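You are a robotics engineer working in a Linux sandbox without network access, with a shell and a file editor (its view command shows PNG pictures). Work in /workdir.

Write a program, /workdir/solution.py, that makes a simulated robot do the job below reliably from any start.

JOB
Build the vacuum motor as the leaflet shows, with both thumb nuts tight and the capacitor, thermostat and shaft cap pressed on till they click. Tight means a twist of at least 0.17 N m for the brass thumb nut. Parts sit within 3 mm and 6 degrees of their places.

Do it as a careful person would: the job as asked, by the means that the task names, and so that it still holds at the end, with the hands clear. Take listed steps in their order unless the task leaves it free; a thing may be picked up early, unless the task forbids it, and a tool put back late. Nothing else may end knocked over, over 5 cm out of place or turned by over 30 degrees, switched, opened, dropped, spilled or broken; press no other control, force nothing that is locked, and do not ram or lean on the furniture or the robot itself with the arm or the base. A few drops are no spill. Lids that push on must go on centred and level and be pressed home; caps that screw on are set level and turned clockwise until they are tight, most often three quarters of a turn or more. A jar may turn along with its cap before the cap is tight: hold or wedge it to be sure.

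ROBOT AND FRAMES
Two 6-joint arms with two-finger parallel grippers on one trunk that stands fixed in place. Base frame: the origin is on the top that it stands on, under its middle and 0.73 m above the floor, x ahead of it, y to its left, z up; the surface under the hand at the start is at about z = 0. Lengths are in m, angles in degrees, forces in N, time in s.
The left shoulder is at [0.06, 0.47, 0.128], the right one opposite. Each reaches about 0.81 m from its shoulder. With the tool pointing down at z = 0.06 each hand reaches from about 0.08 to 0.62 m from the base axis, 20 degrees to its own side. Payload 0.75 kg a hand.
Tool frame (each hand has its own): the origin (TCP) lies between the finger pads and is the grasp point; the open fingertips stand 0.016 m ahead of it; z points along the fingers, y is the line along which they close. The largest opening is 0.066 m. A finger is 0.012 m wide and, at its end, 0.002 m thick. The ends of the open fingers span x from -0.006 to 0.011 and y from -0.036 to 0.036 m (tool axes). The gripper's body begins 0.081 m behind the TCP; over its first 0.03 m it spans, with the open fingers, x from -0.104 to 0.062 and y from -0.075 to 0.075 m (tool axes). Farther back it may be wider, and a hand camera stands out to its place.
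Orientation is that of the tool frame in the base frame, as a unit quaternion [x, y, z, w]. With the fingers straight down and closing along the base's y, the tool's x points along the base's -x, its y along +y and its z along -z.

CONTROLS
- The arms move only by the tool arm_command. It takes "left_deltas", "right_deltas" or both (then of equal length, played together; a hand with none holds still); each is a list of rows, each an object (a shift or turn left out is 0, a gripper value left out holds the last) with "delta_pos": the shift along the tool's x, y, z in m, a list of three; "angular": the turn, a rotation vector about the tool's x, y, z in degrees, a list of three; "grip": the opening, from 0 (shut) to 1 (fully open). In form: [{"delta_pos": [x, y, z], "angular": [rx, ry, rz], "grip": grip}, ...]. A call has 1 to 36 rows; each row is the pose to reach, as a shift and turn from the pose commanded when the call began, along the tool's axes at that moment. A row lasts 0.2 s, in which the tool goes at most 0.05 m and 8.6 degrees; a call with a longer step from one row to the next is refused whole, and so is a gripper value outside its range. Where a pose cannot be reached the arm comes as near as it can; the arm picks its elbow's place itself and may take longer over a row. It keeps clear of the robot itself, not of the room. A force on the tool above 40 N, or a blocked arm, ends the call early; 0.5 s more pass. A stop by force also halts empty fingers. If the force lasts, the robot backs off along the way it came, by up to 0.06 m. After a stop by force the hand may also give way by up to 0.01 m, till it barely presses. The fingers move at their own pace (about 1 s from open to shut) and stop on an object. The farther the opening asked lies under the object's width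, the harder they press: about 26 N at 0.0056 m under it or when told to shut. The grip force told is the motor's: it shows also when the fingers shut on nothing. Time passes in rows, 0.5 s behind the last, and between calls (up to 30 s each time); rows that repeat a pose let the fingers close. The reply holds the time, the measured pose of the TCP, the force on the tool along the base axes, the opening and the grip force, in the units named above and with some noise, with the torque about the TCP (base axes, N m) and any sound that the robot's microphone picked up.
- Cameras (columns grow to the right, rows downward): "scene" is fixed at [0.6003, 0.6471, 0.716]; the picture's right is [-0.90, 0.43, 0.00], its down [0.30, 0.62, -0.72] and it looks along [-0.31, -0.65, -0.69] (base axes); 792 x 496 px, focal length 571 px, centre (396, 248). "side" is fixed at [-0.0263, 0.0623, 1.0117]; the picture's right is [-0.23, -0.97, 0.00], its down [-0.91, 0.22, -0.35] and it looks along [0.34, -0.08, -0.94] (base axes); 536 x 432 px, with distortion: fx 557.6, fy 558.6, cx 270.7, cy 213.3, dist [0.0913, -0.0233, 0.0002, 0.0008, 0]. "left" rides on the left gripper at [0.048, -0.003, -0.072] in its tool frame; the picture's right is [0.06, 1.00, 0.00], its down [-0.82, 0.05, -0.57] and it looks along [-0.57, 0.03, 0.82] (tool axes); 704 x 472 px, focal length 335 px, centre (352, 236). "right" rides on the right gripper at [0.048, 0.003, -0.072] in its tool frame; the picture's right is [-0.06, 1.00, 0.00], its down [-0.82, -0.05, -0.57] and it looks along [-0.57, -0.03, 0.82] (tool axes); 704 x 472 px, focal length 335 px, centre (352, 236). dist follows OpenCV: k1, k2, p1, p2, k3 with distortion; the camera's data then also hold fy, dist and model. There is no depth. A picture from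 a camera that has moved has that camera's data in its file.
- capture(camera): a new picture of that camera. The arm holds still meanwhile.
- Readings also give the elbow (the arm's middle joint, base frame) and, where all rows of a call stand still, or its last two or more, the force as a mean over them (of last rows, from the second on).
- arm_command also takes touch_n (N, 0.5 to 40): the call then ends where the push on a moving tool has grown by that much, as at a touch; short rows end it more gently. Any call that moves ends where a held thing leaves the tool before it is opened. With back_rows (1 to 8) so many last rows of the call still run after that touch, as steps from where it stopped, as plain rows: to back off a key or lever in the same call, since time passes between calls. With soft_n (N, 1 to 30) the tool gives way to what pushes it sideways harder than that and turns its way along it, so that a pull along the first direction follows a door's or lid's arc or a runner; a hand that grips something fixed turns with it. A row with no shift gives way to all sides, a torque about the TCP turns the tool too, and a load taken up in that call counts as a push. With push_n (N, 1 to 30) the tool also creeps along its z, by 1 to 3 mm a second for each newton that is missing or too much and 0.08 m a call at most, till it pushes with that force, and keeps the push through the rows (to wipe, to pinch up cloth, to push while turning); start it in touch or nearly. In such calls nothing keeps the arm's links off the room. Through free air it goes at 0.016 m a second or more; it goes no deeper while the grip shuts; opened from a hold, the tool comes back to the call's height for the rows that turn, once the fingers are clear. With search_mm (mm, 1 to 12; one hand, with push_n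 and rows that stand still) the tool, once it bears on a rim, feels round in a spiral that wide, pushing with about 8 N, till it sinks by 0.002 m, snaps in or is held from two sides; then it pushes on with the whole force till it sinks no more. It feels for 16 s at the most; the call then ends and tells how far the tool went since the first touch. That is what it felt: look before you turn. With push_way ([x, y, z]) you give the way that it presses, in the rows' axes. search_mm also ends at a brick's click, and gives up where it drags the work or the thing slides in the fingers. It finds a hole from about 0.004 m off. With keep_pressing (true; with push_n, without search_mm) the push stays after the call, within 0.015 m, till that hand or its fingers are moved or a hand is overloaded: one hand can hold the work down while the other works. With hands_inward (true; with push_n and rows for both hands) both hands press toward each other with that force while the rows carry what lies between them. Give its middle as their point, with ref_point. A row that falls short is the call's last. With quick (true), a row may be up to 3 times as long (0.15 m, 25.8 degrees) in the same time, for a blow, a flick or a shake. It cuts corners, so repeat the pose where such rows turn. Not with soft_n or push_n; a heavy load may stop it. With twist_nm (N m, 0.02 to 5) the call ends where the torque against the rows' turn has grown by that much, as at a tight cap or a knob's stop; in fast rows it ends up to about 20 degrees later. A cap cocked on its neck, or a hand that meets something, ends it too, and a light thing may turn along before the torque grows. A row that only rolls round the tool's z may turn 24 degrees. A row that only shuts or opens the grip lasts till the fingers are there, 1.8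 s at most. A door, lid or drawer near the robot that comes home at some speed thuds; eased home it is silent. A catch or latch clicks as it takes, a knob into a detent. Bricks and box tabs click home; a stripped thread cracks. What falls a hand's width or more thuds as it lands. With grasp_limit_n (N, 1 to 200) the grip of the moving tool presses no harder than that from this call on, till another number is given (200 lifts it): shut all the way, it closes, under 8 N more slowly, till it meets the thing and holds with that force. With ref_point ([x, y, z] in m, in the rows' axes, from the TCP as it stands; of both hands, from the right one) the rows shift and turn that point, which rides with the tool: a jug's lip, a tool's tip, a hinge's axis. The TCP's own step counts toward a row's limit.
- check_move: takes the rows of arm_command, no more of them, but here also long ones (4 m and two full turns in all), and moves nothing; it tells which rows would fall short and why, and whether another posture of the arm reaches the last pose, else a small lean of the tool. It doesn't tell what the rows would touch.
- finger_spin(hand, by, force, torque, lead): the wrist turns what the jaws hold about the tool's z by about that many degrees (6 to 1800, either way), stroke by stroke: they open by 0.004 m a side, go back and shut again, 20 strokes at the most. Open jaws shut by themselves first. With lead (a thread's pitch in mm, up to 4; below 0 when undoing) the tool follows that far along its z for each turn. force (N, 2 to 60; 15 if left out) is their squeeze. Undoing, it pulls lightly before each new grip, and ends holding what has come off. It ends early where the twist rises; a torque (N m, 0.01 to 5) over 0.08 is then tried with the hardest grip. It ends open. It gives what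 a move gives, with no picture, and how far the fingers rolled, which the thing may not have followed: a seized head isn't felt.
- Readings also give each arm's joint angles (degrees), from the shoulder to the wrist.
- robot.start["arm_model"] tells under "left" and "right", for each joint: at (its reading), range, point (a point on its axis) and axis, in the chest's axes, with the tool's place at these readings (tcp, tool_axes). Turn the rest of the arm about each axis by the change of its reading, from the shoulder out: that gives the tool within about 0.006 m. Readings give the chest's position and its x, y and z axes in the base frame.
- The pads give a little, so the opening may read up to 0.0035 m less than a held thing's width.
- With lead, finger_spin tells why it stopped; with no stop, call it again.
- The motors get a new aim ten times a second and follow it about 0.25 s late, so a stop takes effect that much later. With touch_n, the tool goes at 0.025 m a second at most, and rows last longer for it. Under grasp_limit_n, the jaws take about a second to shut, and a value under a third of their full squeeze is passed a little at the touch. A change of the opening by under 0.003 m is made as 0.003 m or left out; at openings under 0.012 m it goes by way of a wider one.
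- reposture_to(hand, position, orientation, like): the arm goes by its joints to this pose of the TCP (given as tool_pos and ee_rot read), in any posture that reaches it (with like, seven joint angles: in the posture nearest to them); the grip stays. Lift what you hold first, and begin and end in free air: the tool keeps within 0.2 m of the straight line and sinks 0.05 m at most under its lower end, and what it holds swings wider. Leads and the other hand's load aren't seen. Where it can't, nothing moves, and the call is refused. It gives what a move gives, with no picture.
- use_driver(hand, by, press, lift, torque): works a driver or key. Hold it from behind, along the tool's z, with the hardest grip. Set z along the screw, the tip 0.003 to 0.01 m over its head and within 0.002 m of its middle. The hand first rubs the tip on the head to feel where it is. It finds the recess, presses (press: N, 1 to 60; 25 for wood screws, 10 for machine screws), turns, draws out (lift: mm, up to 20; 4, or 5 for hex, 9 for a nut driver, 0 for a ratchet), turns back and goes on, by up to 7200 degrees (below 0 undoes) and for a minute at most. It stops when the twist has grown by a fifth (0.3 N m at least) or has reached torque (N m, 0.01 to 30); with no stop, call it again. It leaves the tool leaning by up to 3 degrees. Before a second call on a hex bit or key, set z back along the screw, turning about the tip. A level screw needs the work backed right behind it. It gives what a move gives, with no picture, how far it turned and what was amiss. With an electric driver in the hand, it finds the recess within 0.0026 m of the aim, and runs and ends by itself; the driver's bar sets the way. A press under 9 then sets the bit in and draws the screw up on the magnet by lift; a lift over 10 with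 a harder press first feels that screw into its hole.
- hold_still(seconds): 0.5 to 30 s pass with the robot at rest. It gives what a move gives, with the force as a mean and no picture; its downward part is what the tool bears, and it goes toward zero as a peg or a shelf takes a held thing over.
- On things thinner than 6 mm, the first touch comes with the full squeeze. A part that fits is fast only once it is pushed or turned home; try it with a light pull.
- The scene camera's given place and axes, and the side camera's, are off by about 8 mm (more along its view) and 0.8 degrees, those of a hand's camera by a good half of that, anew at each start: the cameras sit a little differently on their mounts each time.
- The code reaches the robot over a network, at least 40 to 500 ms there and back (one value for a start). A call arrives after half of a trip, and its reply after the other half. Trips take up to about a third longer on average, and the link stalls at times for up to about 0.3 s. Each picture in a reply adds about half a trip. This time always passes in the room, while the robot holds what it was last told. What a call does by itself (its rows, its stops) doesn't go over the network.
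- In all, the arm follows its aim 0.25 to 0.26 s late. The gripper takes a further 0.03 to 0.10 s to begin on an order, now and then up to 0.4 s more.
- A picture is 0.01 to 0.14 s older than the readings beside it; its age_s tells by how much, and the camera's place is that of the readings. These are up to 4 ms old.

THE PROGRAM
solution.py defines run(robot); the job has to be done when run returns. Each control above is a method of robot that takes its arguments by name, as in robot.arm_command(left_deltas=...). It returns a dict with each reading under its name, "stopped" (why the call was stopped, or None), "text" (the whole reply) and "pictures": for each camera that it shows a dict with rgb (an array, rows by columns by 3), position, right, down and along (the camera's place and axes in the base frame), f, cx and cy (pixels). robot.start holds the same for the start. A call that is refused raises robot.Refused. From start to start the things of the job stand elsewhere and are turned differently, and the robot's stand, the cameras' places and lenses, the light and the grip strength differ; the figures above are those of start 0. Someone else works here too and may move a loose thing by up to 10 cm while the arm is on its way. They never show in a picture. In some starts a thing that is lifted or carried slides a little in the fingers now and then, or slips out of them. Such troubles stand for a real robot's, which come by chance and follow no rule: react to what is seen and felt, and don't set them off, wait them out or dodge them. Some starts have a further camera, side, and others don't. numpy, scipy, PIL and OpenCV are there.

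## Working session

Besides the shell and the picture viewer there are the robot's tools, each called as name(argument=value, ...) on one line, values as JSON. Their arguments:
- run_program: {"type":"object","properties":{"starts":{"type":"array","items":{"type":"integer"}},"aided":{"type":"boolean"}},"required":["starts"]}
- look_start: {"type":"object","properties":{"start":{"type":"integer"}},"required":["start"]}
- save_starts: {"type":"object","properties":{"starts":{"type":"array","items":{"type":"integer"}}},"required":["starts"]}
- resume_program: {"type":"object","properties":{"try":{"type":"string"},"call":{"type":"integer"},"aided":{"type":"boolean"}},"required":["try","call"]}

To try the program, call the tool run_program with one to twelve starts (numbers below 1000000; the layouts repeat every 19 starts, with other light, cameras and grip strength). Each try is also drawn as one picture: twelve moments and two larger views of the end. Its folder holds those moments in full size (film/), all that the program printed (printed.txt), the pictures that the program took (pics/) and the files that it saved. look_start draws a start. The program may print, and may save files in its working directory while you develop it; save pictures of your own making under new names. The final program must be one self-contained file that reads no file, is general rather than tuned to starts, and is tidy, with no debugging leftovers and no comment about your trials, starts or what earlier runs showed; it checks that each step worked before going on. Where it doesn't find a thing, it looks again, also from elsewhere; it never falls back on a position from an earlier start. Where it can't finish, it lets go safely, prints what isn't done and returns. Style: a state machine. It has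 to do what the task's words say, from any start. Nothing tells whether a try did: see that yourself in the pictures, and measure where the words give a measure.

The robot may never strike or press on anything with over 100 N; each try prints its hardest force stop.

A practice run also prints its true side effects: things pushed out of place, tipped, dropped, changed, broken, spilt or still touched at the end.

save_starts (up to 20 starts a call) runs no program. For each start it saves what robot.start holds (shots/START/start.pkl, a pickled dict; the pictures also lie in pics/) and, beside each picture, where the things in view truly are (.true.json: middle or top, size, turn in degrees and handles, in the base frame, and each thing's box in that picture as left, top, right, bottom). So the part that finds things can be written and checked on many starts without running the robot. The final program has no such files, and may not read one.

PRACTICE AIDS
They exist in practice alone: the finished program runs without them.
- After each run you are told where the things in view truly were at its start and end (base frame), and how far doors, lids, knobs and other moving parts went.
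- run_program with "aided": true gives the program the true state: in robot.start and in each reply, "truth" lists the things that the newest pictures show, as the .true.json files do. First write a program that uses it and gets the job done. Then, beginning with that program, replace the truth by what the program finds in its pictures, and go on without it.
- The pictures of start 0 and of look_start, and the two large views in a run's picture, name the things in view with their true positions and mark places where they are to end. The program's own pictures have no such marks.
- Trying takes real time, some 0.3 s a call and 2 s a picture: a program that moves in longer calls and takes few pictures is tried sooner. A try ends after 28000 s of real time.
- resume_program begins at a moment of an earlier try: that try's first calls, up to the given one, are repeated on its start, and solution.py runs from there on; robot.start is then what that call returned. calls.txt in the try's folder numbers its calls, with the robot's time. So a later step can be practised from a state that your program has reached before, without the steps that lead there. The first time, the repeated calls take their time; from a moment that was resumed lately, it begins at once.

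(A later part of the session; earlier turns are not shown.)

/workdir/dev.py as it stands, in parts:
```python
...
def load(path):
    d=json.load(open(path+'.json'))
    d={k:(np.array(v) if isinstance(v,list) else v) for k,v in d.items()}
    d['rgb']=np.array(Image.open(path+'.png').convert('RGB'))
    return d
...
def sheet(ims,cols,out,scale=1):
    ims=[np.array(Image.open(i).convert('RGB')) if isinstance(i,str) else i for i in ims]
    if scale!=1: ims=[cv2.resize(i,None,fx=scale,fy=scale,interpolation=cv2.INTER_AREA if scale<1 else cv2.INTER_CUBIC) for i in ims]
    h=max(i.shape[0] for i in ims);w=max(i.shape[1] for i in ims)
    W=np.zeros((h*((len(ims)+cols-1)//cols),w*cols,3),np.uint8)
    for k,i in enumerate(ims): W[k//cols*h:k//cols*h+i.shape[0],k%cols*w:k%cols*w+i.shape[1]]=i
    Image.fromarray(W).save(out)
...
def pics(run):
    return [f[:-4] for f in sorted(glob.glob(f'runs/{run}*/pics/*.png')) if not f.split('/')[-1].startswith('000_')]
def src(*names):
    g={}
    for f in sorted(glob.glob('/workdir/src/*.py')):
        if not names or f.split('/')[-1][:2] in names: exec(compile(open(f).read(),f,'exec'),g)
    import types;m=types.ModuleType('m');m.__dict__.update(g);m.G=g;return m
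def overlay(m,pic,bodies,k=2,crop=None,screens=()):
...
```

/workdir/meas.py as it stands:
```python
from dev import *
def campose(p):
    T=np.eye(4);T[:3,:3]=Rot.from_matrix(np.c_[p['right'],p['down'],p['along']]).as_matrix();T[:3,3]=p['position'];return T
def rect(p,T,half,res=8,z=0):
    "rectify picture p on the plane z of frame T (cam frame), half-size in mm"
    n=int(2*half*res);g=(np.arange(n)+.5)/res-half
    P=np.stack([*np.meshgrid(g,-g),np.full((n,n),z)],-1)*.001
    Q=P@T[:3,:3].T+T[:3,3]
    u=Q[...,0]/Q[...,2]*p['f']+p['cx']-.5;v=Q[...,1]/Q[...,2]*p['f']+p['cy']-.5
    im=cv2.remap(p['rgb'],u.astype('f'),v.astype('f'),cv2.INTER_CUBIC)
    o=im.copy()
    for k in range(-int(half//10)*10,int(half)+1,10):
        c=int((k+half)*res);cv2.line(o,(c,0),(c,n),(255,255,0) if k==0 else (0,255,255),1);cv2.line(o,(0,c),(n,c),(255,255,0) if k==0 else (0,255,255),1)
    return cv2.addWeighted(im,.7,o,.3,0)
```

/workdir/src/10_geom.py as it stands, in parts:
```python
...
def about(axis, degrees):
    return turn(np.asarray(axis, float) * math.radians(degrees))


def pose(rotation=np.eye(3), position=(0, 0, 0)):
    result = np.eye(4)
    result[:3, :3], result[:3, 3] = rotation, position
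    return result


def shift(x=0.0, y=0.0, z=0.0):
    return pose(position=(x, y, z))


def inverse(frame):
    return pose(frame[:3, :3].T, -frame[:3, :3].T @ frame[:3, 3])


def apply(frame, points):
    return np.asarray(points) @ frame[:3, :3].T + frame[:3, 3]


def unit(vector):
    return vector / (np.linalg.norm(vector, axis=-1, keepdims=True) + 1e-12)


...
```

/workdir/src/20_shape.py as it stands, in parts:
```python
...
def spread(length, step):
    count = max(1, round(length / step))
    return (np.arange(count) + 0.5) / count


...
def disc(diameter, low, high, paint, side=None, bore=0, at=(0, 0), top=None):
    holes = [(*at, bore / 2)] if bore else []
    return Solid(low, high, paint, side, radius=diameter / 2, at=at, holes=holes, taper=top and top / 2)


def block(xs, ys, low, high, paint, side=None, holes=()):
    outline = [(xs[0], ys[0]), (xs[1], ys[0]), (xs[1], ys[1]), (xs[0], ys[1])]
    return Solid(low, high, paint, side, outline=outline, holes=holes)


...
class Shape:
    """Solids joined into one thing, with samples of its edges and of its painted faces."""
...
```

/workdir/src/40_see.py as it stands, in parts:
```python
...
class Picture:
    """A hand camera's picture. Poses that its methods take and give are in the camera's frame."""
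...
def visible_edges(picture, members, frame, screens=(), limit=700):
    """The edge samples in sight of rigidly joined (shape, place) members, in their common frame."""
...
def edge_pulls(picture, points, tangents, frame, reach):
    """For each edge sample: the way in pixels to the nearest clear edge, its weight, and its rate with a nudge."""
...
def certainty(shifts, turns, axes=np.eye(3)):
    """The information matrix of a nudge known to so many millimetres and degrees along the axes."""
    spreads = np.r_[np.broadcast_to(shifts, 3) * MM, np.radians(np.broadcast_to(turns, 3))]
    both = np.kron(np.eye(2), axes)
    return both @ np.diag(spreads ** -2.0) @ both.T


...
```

View /workdir/v/a.png

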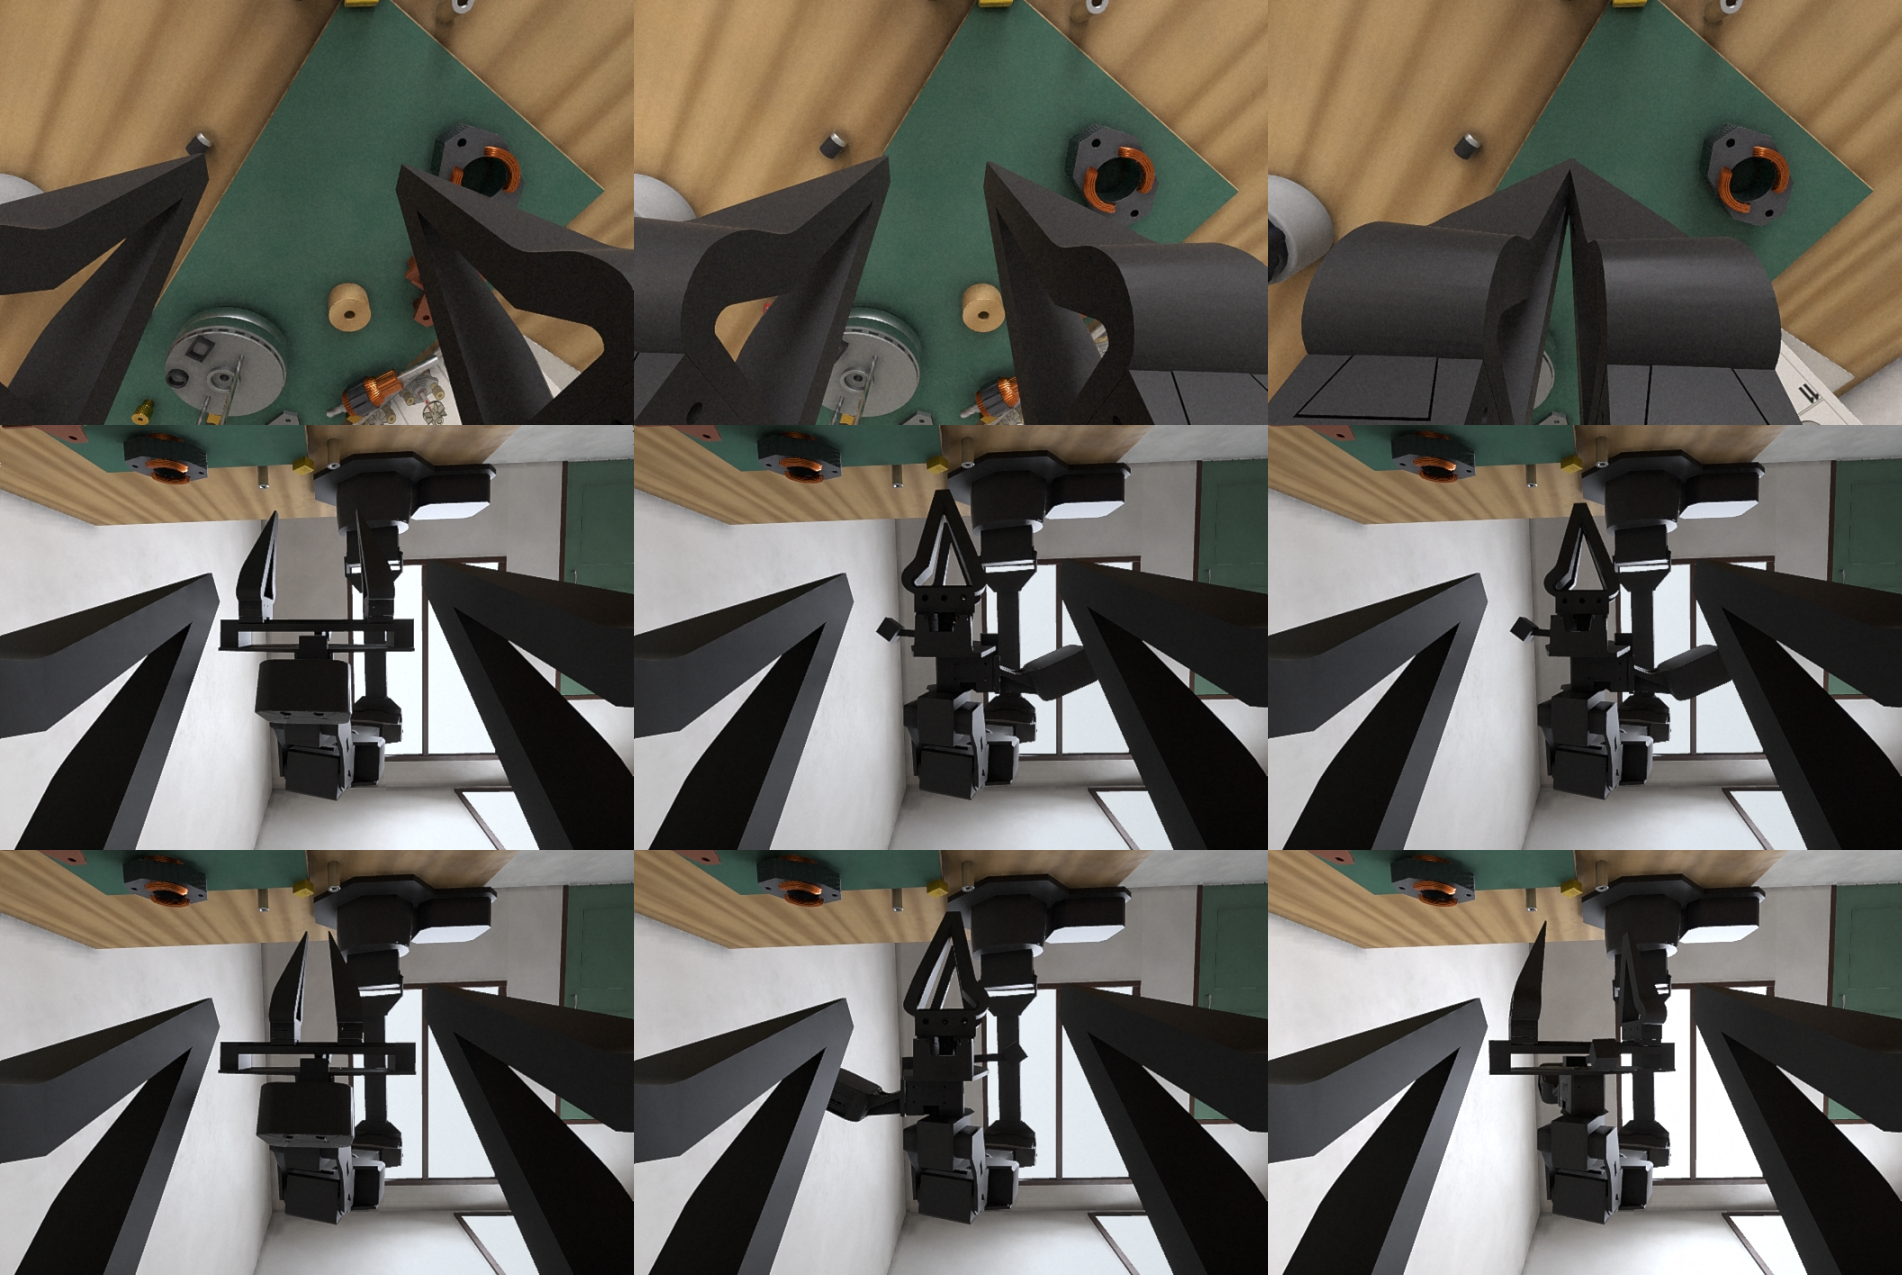

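```bash
cd /workdir; cat > t2.py <<'EOF'
from meas import *
import pickle
m=src();F=pics('005');L=[l for l in pickle.load(open('runs/005_start1/log.pkl','rb'))]
caps=[i for i,l in enumerate(L) if l['tag'].startswith('cap')]
out=[]
for i,ax in((14,'xz'),(15,'yz')):
    p=load(F[i]);r=L[caps[i]-1]['r']
    T=m.pose(Rot.from_quat(r['left_ee_rot']).as_matrix(),r['left_tool_pos'])
    A=np.c_[m.X,-m.Z,m.Y] if ax=='xz' else np.c_[m.Y,-m.Z,-m.X]
    p['rgb']=(255*(p['rgb']/255.)**.5).astype('uint8')
    out.append(rect(p,m.inverse(campose(p))@T@m.pose(A,(0,0,-.08)),120,3.8))
sheet(out,2,'v/a.png')
print(L[caps[14]]['r'].keys())
EOF
python3 t2.py
```

```text
dict_keys(['stopped', 'text', 'taken', 'pictures'])
```

View /workdir/v/a.png

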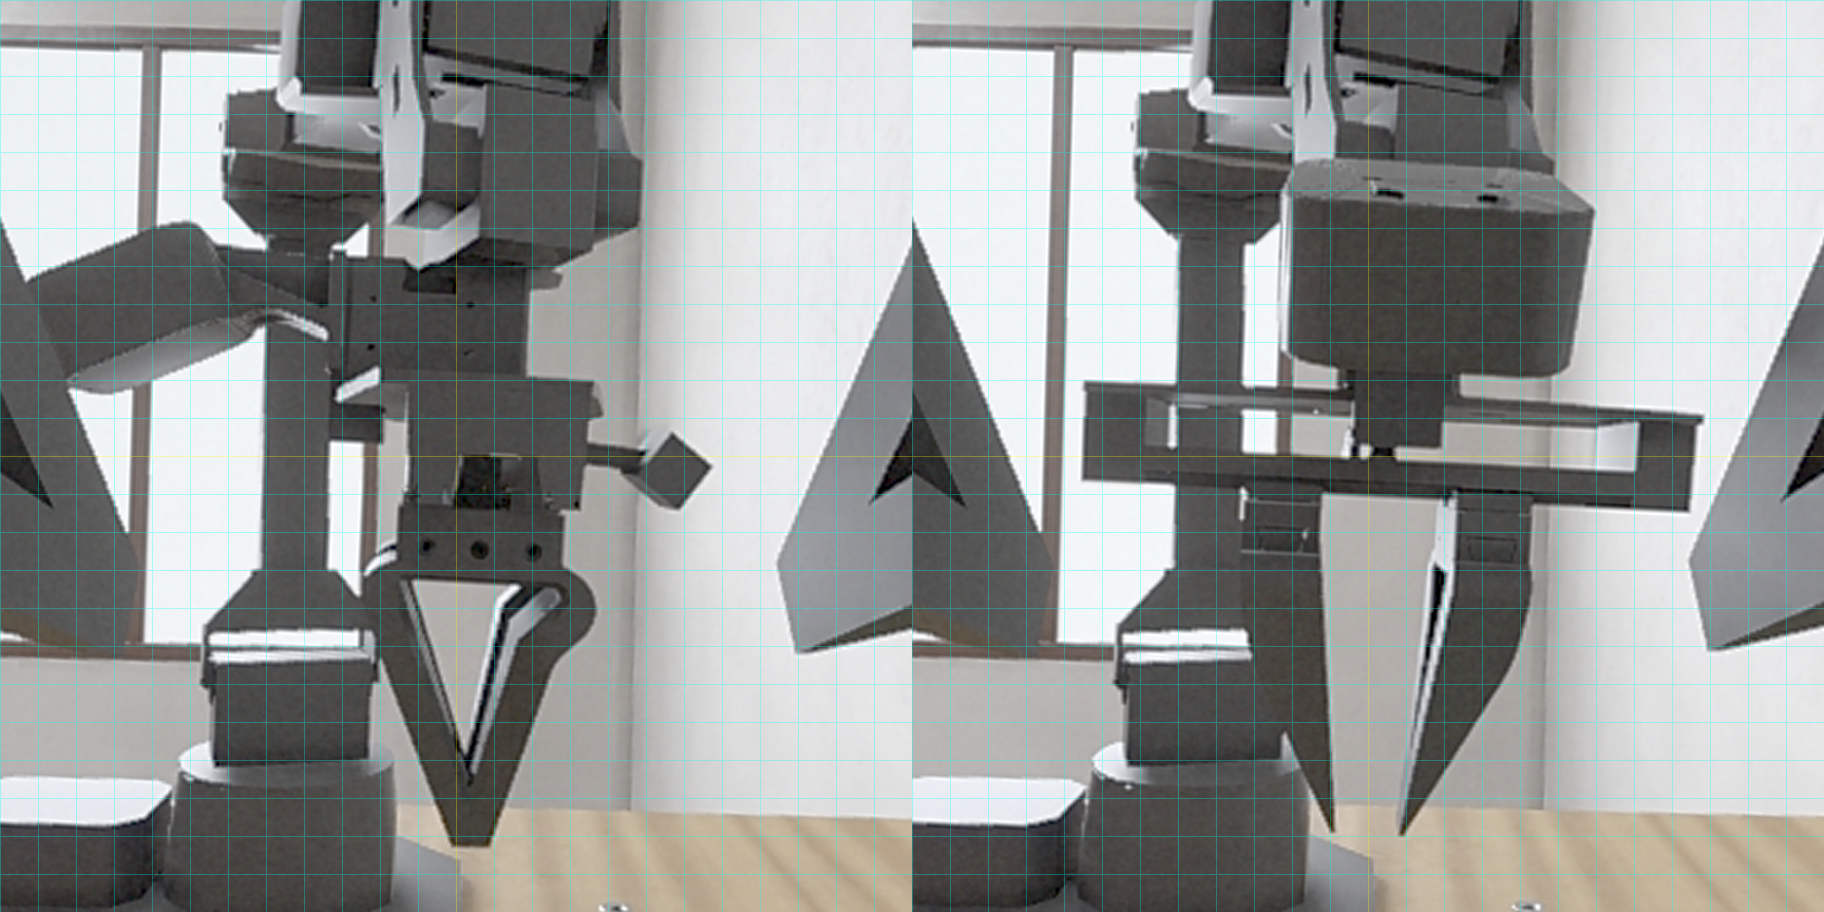

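```bash
cd /workdir; cat >> src/20_shape.py <<'EOF'
class Wire:
    """Straight edges, given in millimetres, that hide nothing."""

    centre, radius = np.zeros(3), 0.0

    def __init__(self, *lines, step=1.0):
        lines = np.array(lines, float) * MM
        self.edges = np.vstack([a + spread(np.linalg.norm(b - a), step * MM)[:, None] * (b - a) for a, b in lines])
        self.tangents = np.vstack([np.tile(unit(b - a), (len(spread(np.linalg.norm(b - a), step * MM)), 1))
                                   for a, b in lines])

    def outline(self, eye):
        return self.edges, self.tangents


EOF
cat >> meas.py <<'EOF'
from scipy.spatial import cKDTree
def fitdims(m,build,par,free,obs,iters=6,reaches=None,verbose=True,pri=3.):
    """obs: list of dict(pic,frame,expected,prior,[arg],[screens]); build(par,arg)->members"""
    par=dict(par);par0=dict(par)
    for it in range(iters):
        reach=(reaches or [4,3,3,2,2,1.5,1.5,1.5])[it]
        cache={}
        def B(k,arg):
            if (k,arg) not in cache:
                q=dict(par)
                if k: q[k]+=0.1
                cache[k,arg]=build(q,arg)
            return cache[k,arg]
        A=np.eye(len(free))/pri**2;b=np.array([par0[k]-par[k] for k in free])/pri**2;sc=[]
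        for o in obs:
            arg=o.get('arg');mem=B(None,arg)
            f=m.fit(o['pic'],mem,o['expected'],o['prior'],o.get('screens',()),start=o['frame'],reaches=(reach,reach));o['frame']=fr=f.frame;sc.append(f.score)
            P,T=m.visible_edges(o['pic'],mem,fr,o.get('screens',()),limit=1500)
            pull,w,rate=m.edge_pulls(o['pic'],P,T,fr,reach)
            w=w/(1+(pull/(.5*reach))**2)**2
            J=[]
            for k in free:
                Q=[];U=[]
                for sh,pl in B(k,arg):
                    e,t=sh.outline(m.inverse(fr@pl)[:3,3]);Q.append(m.apply(pl,e));U.append(t@pl[:3,:3].T)
                Q=np.vstack(Q);U=np.vstack(U)
                d,j=cKDTree(np.c_[Q,.003*abs(U)]).query(np.c_[P,.003*abs(T)])
                D=Q[j]-P;D-=U[j]*(D*U[j]).sum(1,keepdims=True);D[np.linalg.norm(D,axis=1)>.00025]=0
                J.append(((D@fr[:3,:3].T)*rate[:,:3]).sum(1)/.1)
            J=np.array(J).T
            Hp=rate.T@(rate*w[:,None])+o['prior']*2;Hx=J.T@(rate*w[:,None]);gp=rate.T@(w*pull)+2*o['prior']@m.gap(fr,o['expected'])
            A+=J.T@(J*w[:,None])-Hx@np.linalg.solve(Hp,Hx.T);b+=J.T@(w*pull)-Hx@np.linalg.solve(Hp,gp)
        d=np.linalg.solve(A,b)*1.3
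        for k,v in zip(free,d): par[k]+=v
    sd=np.sqrt(np.diag(np.linalg.inv(A)))
    if verbose: print('score %.3f'%np.mean(sc),' '.join(f'{k}={par[k]:.2f}({s:.2f})' for k,s in zip(free,sd)))
    return par
def runlog(run):
    import pickle
    F=pics(run);L=pickle.load(open(glob.glob(f'runs/{run}*/log.pkl')[0],'rb'))
    caps=[i for i,l in enumerate(L) if l['tag'].startswith('cap')]
    return F,[L[i-1] for i in caps]
EOF
cat > t3.py <<'EOF'
from meas import *
import pickle
m=src();F,L=runlog('005')
def tool(r,h): return m.pose(Rot.from_quat(r[h+'_ee_rot']).as_matrix(),r[h+'_tool_pos'])
M={}
for h in('left','right'):
    Ts=[m.inverse(tool(l['r'],h))@campose(load(f)) for f,l in zip(F,L) if f.endswith(h)]
    t=np.array([T[:3,3] for T in Ts]);R=Rot.from_matrix([T[:3,:3] for T in Ts])
    print(h,np.median(t,0),t.std(0),R.mean().as_matrix(),np.degrees((R*R.mean().inv()).magnitude()).max())
    M[h]=m.pose(R.mean().as_matrix(),np.median(t,0))
def build(p,w):
    L=[]
    for s in(-1,1):
        a=(p['xa'],s*(w/2+p['y0']),p['za']);b=(p['xb'],s*(w/2+p['y1']),p['zb']);bi=(p['xb'],s*(w/2+p['y0']),p['zb'])
        L+=[(a,bi),(a,(p['xc'],s*(w/2+p['yc']),-30)),(b,(p['xd'],s*(w/2+p['yd']),-14))]
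    return [(m.Wire(*L),np.eye(4))]
par=dict(xa=-2.5,xb=7.5,y0=0,y1=1,za=16,zb=16,xc=-19,yc=4,xd=19,yd=18)
obs=[]
for i in range(12):
    h=F[i].split('_')[-1];obs.append(dict(pic=m.Picture(load(F[i])),arg=L[i]['r'][h+'_width']*1000,h=h))
for s in range(19):
    for h in M: obs.append(dict(pic=m.Picture(load(f'shots/{s}/pics/000_{h}')),arg=65.9,h=h))
for o in obs:
    o['expected']=m.inverse(M[o['h']]);o['prior']=m.certainty(3,.4)
    o['frame']=m.fit(o['pic'],build(par,o['arg']),o['expected'],o['prior'],slide=25,reaches=(10,8,6,4)).frame
par=fitdims(m,build,par,['xa','xb','y0','y1','za','zb','xc','yc','xd','yd'],obs,8,[8,6,4,3,3,2,2,2],pri=10)
G=np.array([m.gap(o['expected'],o['frame']) for o in obs]);G[:,:3]*=1000;G[:,3:]*=57.3
print(G[:12]);print(G[12::2].mean(0),G[13::2].mean(0),G[12:].std(0))
sheet([overlay(m,obs[i]['pic'],[(build(par,obs[i]['arg']),obs[i]['frame'])],1.5)[150:550,200:850] for i in(0,3,4,8,14,17)],3,'v/a.png')
EOF
python3 t3.py
```

```text
left [ 0.0468 -0.0029 -0.0712] [0.0002 0.0004 0.0002] [[ 0.0591 -0.8174 -0.573 ]
 [ 0.9983  0.0485  0.0338]
 [ 0.0001 -0.574   0.8188]] 0.1734870678753293
right [ 0.0477  0.0029 -0.0712] [0.0002 0.0002 0.0002] [[-0.0603 -0.8161 -0.5748]
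 [ 0.9982 -0.0499 -0.034 ]
 [-0.001  -0.5758  0.8176]] 0.20291058433147519
score 0.512 xa=-1.17(0.33) xb=8.84(0.33) y0=-0.39(0.07) y1=-3.68(0.65) za=18.04(0.38) zb=17.99(0.38) xc=-18.27(0.39) yc=4.36(0.10) xd=21.67(0.33) yd=1.42(0.62)
[[-2.0496 -0.5461  0.8683  0.1591  0.0612  0.0753]
 [-4.8184  3.8245  2.4883  0.1137  0.0508  0.1254]
 [-4.8519  2.2085  4.1452  0.0279  0.1042  0.0751]
 [-4.7471  2.133   2.1101 -0.0965  0.0563  0.0644]
 [-5.2867  2.1889 -0.1062 -0.0397  0.1102  0.1658]
 [-2.0316 -0.0434  0.2961  0.168   0.0068  0.1444]
 [-1.103  -2.3808  2.0503  0.0073 -0.034   0.1176]
 [ 1.3226 -1.7384 -6.0779 -0.0025  0.1299 -0.0307]
 [ 1.2909 -1.7797 -6.1288 -0.101   0.0973 -0.0052]
 [ 1.2466 -4.2243 -3.4242 -0.0519  0.0005  0.0018]
 [ 1.5744  3.8208  0.1918  0.0066  0.0001  0.0014]
 [-1.5935 -2.7583  3.5328 -0.0766  0.0079 -0.0369]]
[-0.6781  0.0355  0.5682  0.0607 -0.007  -0.0438] [-0.0157 -0.2303 -0.5931 -0.0569  0.0264  0.0167] [2.6449 2.5625 2.0486 0.1483 0.1154 0.1682]
```

View /workdir/v/a.png

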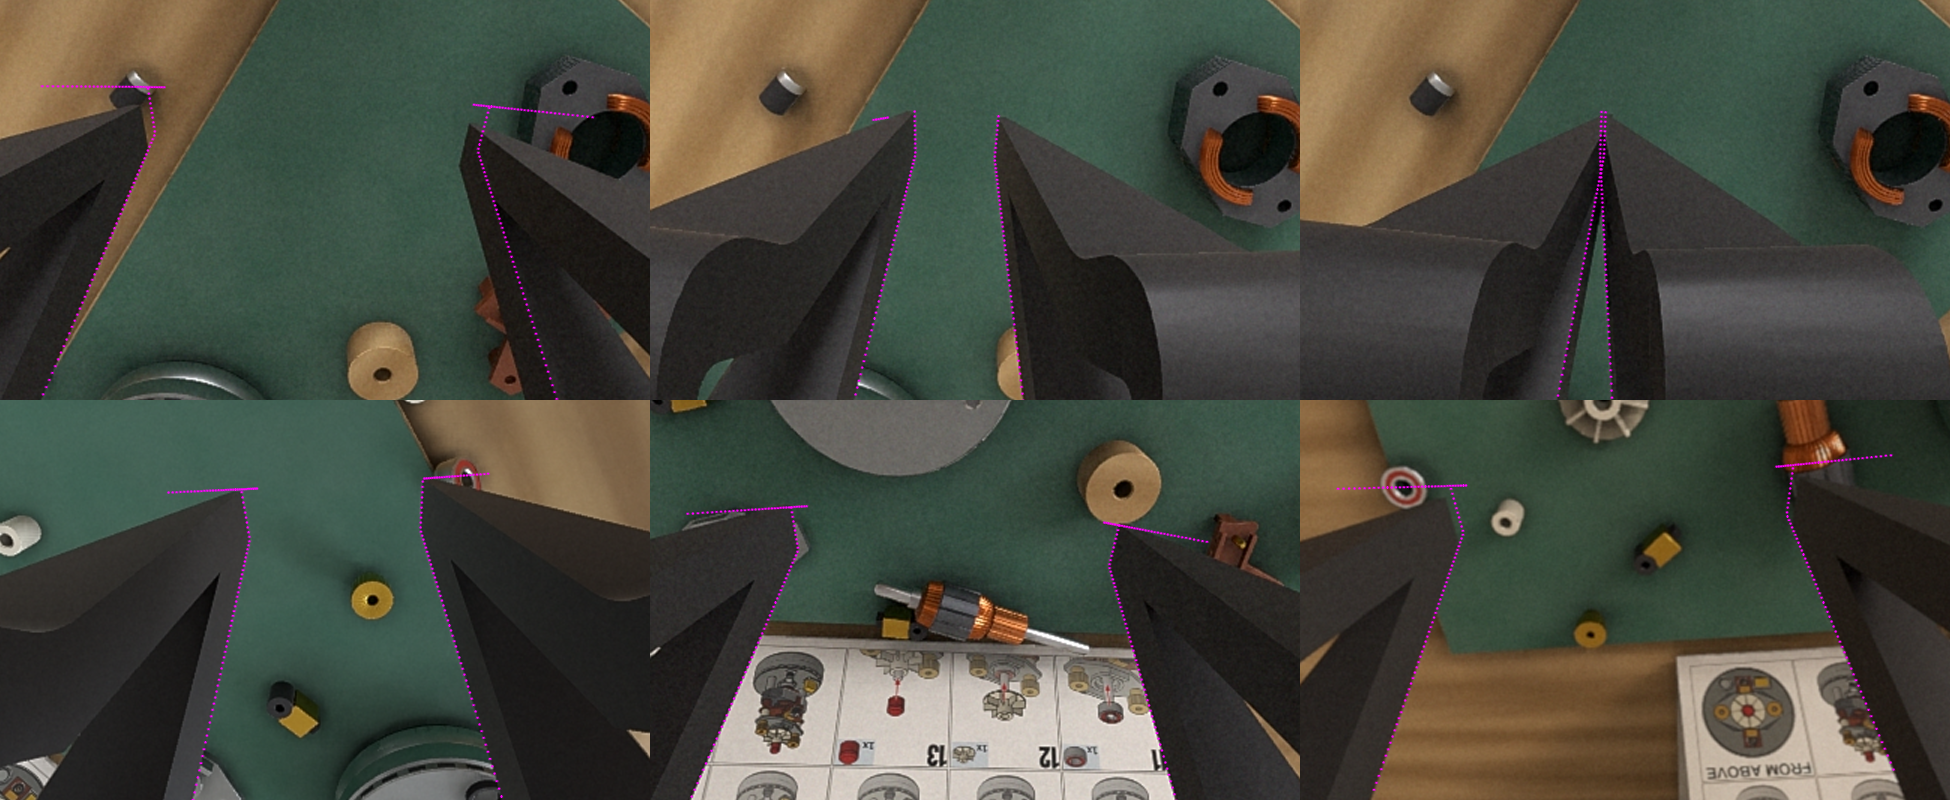

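```bash
cd /workdir; python3 - <<'EOF'
s=open('t3.py').read()
s=s.replace("xd=19,yd=18)","xd=14.5,yd=15)")
s=s.replace("    o['frame']=m.fit(o['pic'],build(par,o['arg']),o['expected'],o['prior'],slide=25,reaches=(10,8,6,4)).frame","""    o['frame']=max((m.fit(o['pic'],build(par,o['arg']),o['expected'],o['prior'],start=m.shift(z=dz)@o['expected'],slide=25,reaches=(6,4,3)) for dz in(-.006,-.003,0,.003,.006)),key=lambda f:f.score).frame""")
s=s.replace("[8,6,4,3,3,2,2,2]","[5,4,3,3,2,2,2,2]")
open('t3.py','w').write(s)
EOF
python3 t3.py | tail -14
```

```text
score 0.645 xa=-0.84(0.31) xb=8.94(0.35) y0=-0.29(0.04) y1=1.71(0.53) za=18.59(0.33) zb=18.49(0.34) xc=-18.30(0.34) yc=4.59(0.06) xd=15.48(0.34) yd=15.84(0.55)
[[-4.9283  2.6591  4.9026  0.152   0.2216 -0.03  ]
 [-4.8996  2.7796  4.4184  0.1188  0.1579  0.03  ]
 [-4.8982  2.818   4.4393  0.0138  0.0564  0.097 ]
 [-4.7862  3.3036  2.017  -0.0251 -0.0449  0.2178]
 [-5.3994  3.8148  0.177  -0.0784  0.0896  0.2018]
 [-4.9213  2.6781  4.8223  0.1439  0.2176 -0.0231]
 [ 1.2704 -1.3614 -5.558  -0.0125  0.3922 -0.1777]
 [ 1.2551 -1.2724 -5.9142 -0.0405  0.3975 -0.1885]
 [ 1.2559 -1.282  -5.818  -0.0901  0.381  -0.1872]
 [ 1.2725 -1.0075 -6.9772 -0.0747  0.2033 -0.1935]
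 [ 1.4353 -2.1085 -0.6798 -0.1616 -0.0612 -0.0432]
 [ 1.2731 -1.3325 -5.6575 -0.0096  0.3855 -0.1771]]
[-0.3753 -0.435   1.0033  0.0814 -0.0729  0.0196] [ 0.3199 -0.2119 -0.624  -0.0752  0.0713  0.0265] [2.8644 2.3313 4.1896 0.1855 0.1643 0.193 ]
```

View /workdir/v/a.png

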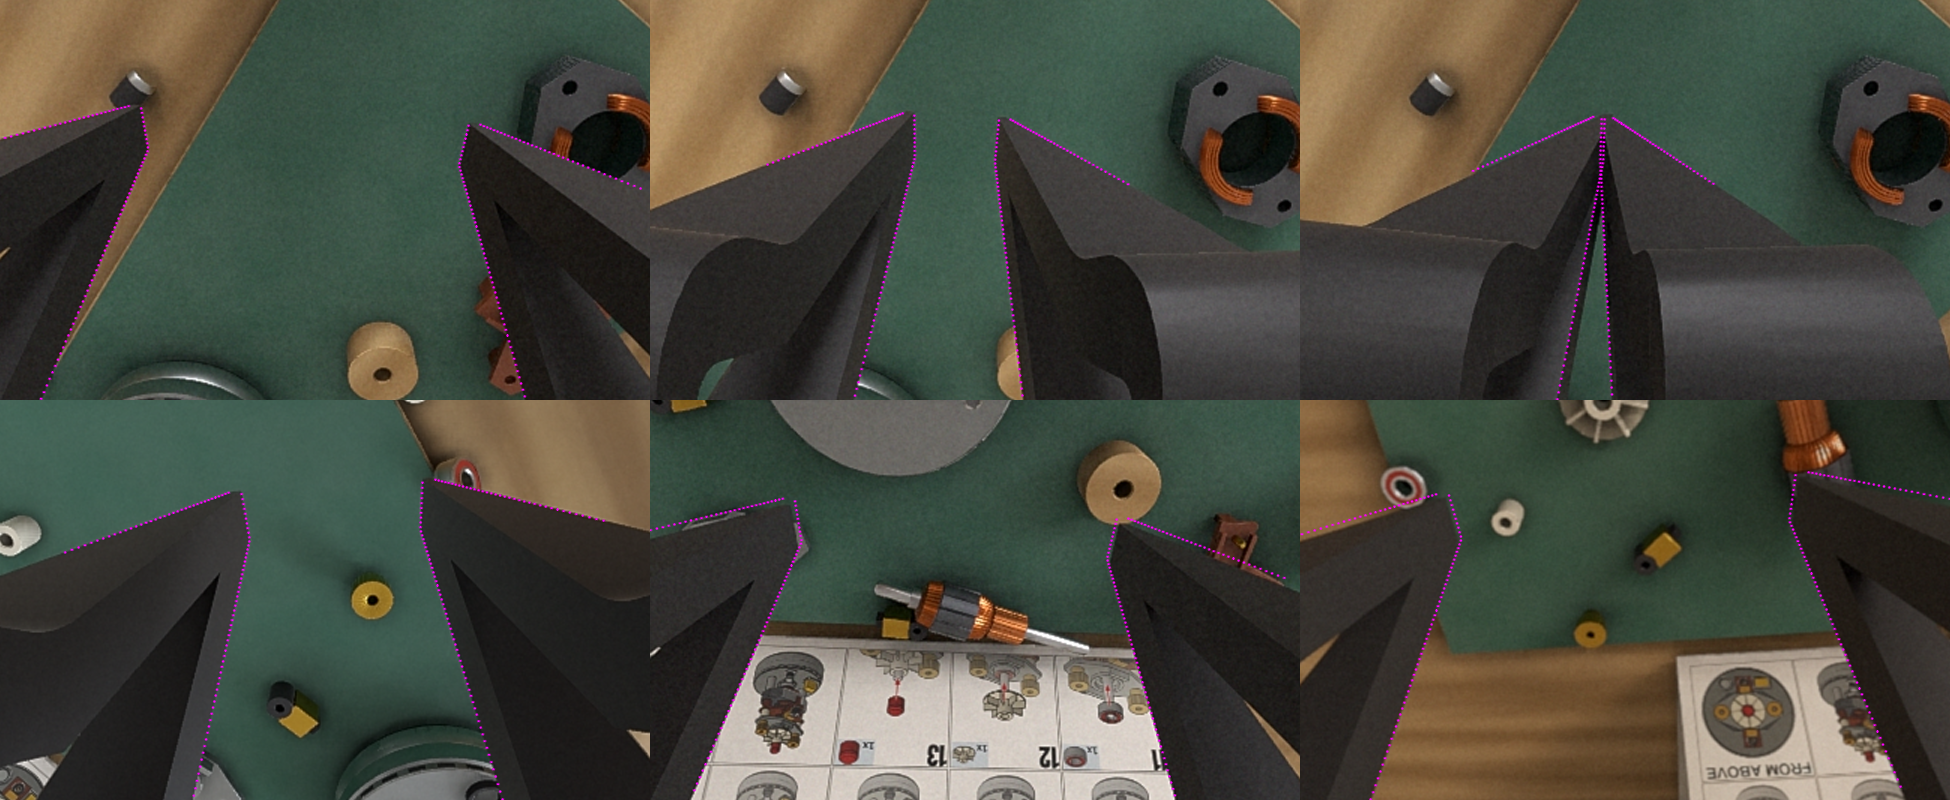

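```bash
cd /workdir; cat >> meas.py <<'EOF'
def quickmask(pic):
    g=cv2.GaussianBlur(pic.rgb.astype('f'),(0,0),1.5)
    M=np.zeros((472,704),np.uint8)
    for poly in([(262,135),(262,190),(150,472),(0,472),(0,170)],[(440,135),(440,190),(560,472),(704,472),(704,170)]):
        cv2.fillPoly(M,[np.array(poly)],1)
    d=((g.max(2)<95)&(np.ptp(g,axis=2)<16)&(M>0)).astype('uint8')
    d=cv2.morphologyEx(d,cv2.MORPH_OPEN,np.ones((9,9)))
    pic.free=1-cv2.dilate(d,np.ones((9,9)))
    return pic
EOF
cat > t4.py <<'EOF'
from meas import *
import pickle
m=src();F,L=runlog('005');F4,L4=runlog('004')
def build(p,arg=None):
    d=p['deck'];x,y,w,e,h,t=[p[k] for k in('cx','cy','cw','cd','ch','ct')];disc,block=m.disc,m.block
    return [(m.Shape(disc(p['D'],p['lo'],d,'grey','steel',bore=p['hole']),disc(132,8,p['lo'],'steel'),
        disc(p['ro'],d,d+p['rh'],'grey',bore=p['ri']),
        disc(p['to'],d,d+p['th'],'black',bore=p['ti'],at=(p['tx'],p['ty'])),
        block((x-w/2,x+w/2),(y-e/2,y-e/2+t),d,d+h,'black'),block((x-w/2,x+w/2),(y+e/2-t,y+e/2),d,d+h,'black'),
        block((x-w/2,x-w/2+t),(y-e/2,y+e/2),d,d+h,'black'),block((x+w/2-t,x+w/2),(y-e/2,y+e/2),d,d+h,'black'),
        *[disc(p['stud'],d,d+p['sh'],'steel',at=(s*p['sp'],0)) for s in(-1,1)],step=2),np.eye(4))]
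par=dict(deck=39.5,D=128,lo=33.5,hole=10,ro=35,ri=27.5,rh=6,to=23,ti=17,th=7,tx=26,ty=-41,cx=-26,cy=-40,cw=27,cd=19,ch=7,ct=3,stud=5.5,sp=37.5,sh=116)
obs=[];H=build(par)
for FF,LL,idx,W in((F,L,range(18,110),(.27,-.01,.012)),(F4,L4,range(26,35),(.32,-.01,.012))):
  for i in idx:
    W_=m.pose(m.about(m.Z,-90),W)
    p=quickmask(m.Picture(load(FF[i])));e=m.inverse(p.read)@W_
    f=m.fit(p,H,e,m.certainty(30,10),slide=40,reaches=(8,6,4,3,2,2))
    obs.append(dict(pic=p,expected=e,prior=m.certainty(30,10),frame=f.frame,score=f.score,W=W_,log=LL[i],h=FF[i].split('_')[-1]))
print(np.round([o['score'] for o in obs],2))
use=[o for k,o in enumerate(obs) if o['score']>.4 and (k<22 or 46<=k<68 or k>=92)]
par=fitdims(m,build,par,[k for k in par if k not in('deck',)],use,7)
H=build(par);out=[]
for o in obs:
    f=m.fit(o['pic'],H,o['expected'],o['prior'],start=o['frame']);o['frame']=f.frame
    out.append(dict(read=o['pic'].read,true=o['W']@m.inverse(f.frame),frame=f.frame,info=f.information,score=f.score,h=o['h'],log=o['log']))
pickle.dump(out,open('cal1.pkl','wb'))
sheet([overlay(m,obs[i]['pic'],[(H,obs[i]['frame'])],2,620) for i in(0,5,50,95,96,97)],3,'v/a.png')
EOF
time python3 t4.py
```

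```text
[0.71 0.6  0.71 0.52 0.67 0.6  0.43 0.63 0.48 0.69 0.65 0.5  0.62 0.64 0.72 0.6  0.67 0.66 0.38 0.69 0.61 0.5  0.52 0.48 0.53 0.51 0.53 0.51 0.51 0.52 0.51 0.52 0.52 0.53 0.54 0.54 0.51 0.56 0.58
 0.53 0.53 0.56 0.56 0.51 0.52 0.56 0.72 0.76 0.71 0.74 0.76 0.75 0.7  0.78 0.67 0.73 0.77 0.74 0.67 0.68 0.75 0.74 0.78 0.76 0.77 0.76 0.77 0.74 0.77 0.69 0.68 0.78 0.63 0.62 0.62 0.62 0.7  0.77
 0.68 0.78 0.71 0.71 0.72 0.64 0.67 0.65 0.66 0.62 0.73 0.77 0.67 0.66 0.71 0.68 0.7  0.68 0.63 0.56 0.6  0.57 0.53]
score 0.724 D=127.89(0.03) lo=33.43(0.04) hole=9.64(0.06) ro=35.78(0.03) ri=26.83(0.04) rh=4.72(0.04) to=22.71(0.04) ti=16.53(0.04) th=5.44(0.06) tx=27.07(0.03) ty=-41.87(0.02) cx=-25.82(0.02) cy=-40.90(0.02) cw=26.23(0.03) cd=19.31(0.03) ch=6.17(0.05) ct=2.62(0.02) stud=4.92(0.02) sp=38.03(0.02) sh=114.55(0.07)
real	0m44.867s
user	0m43.716s
sys	0m2.049s
```

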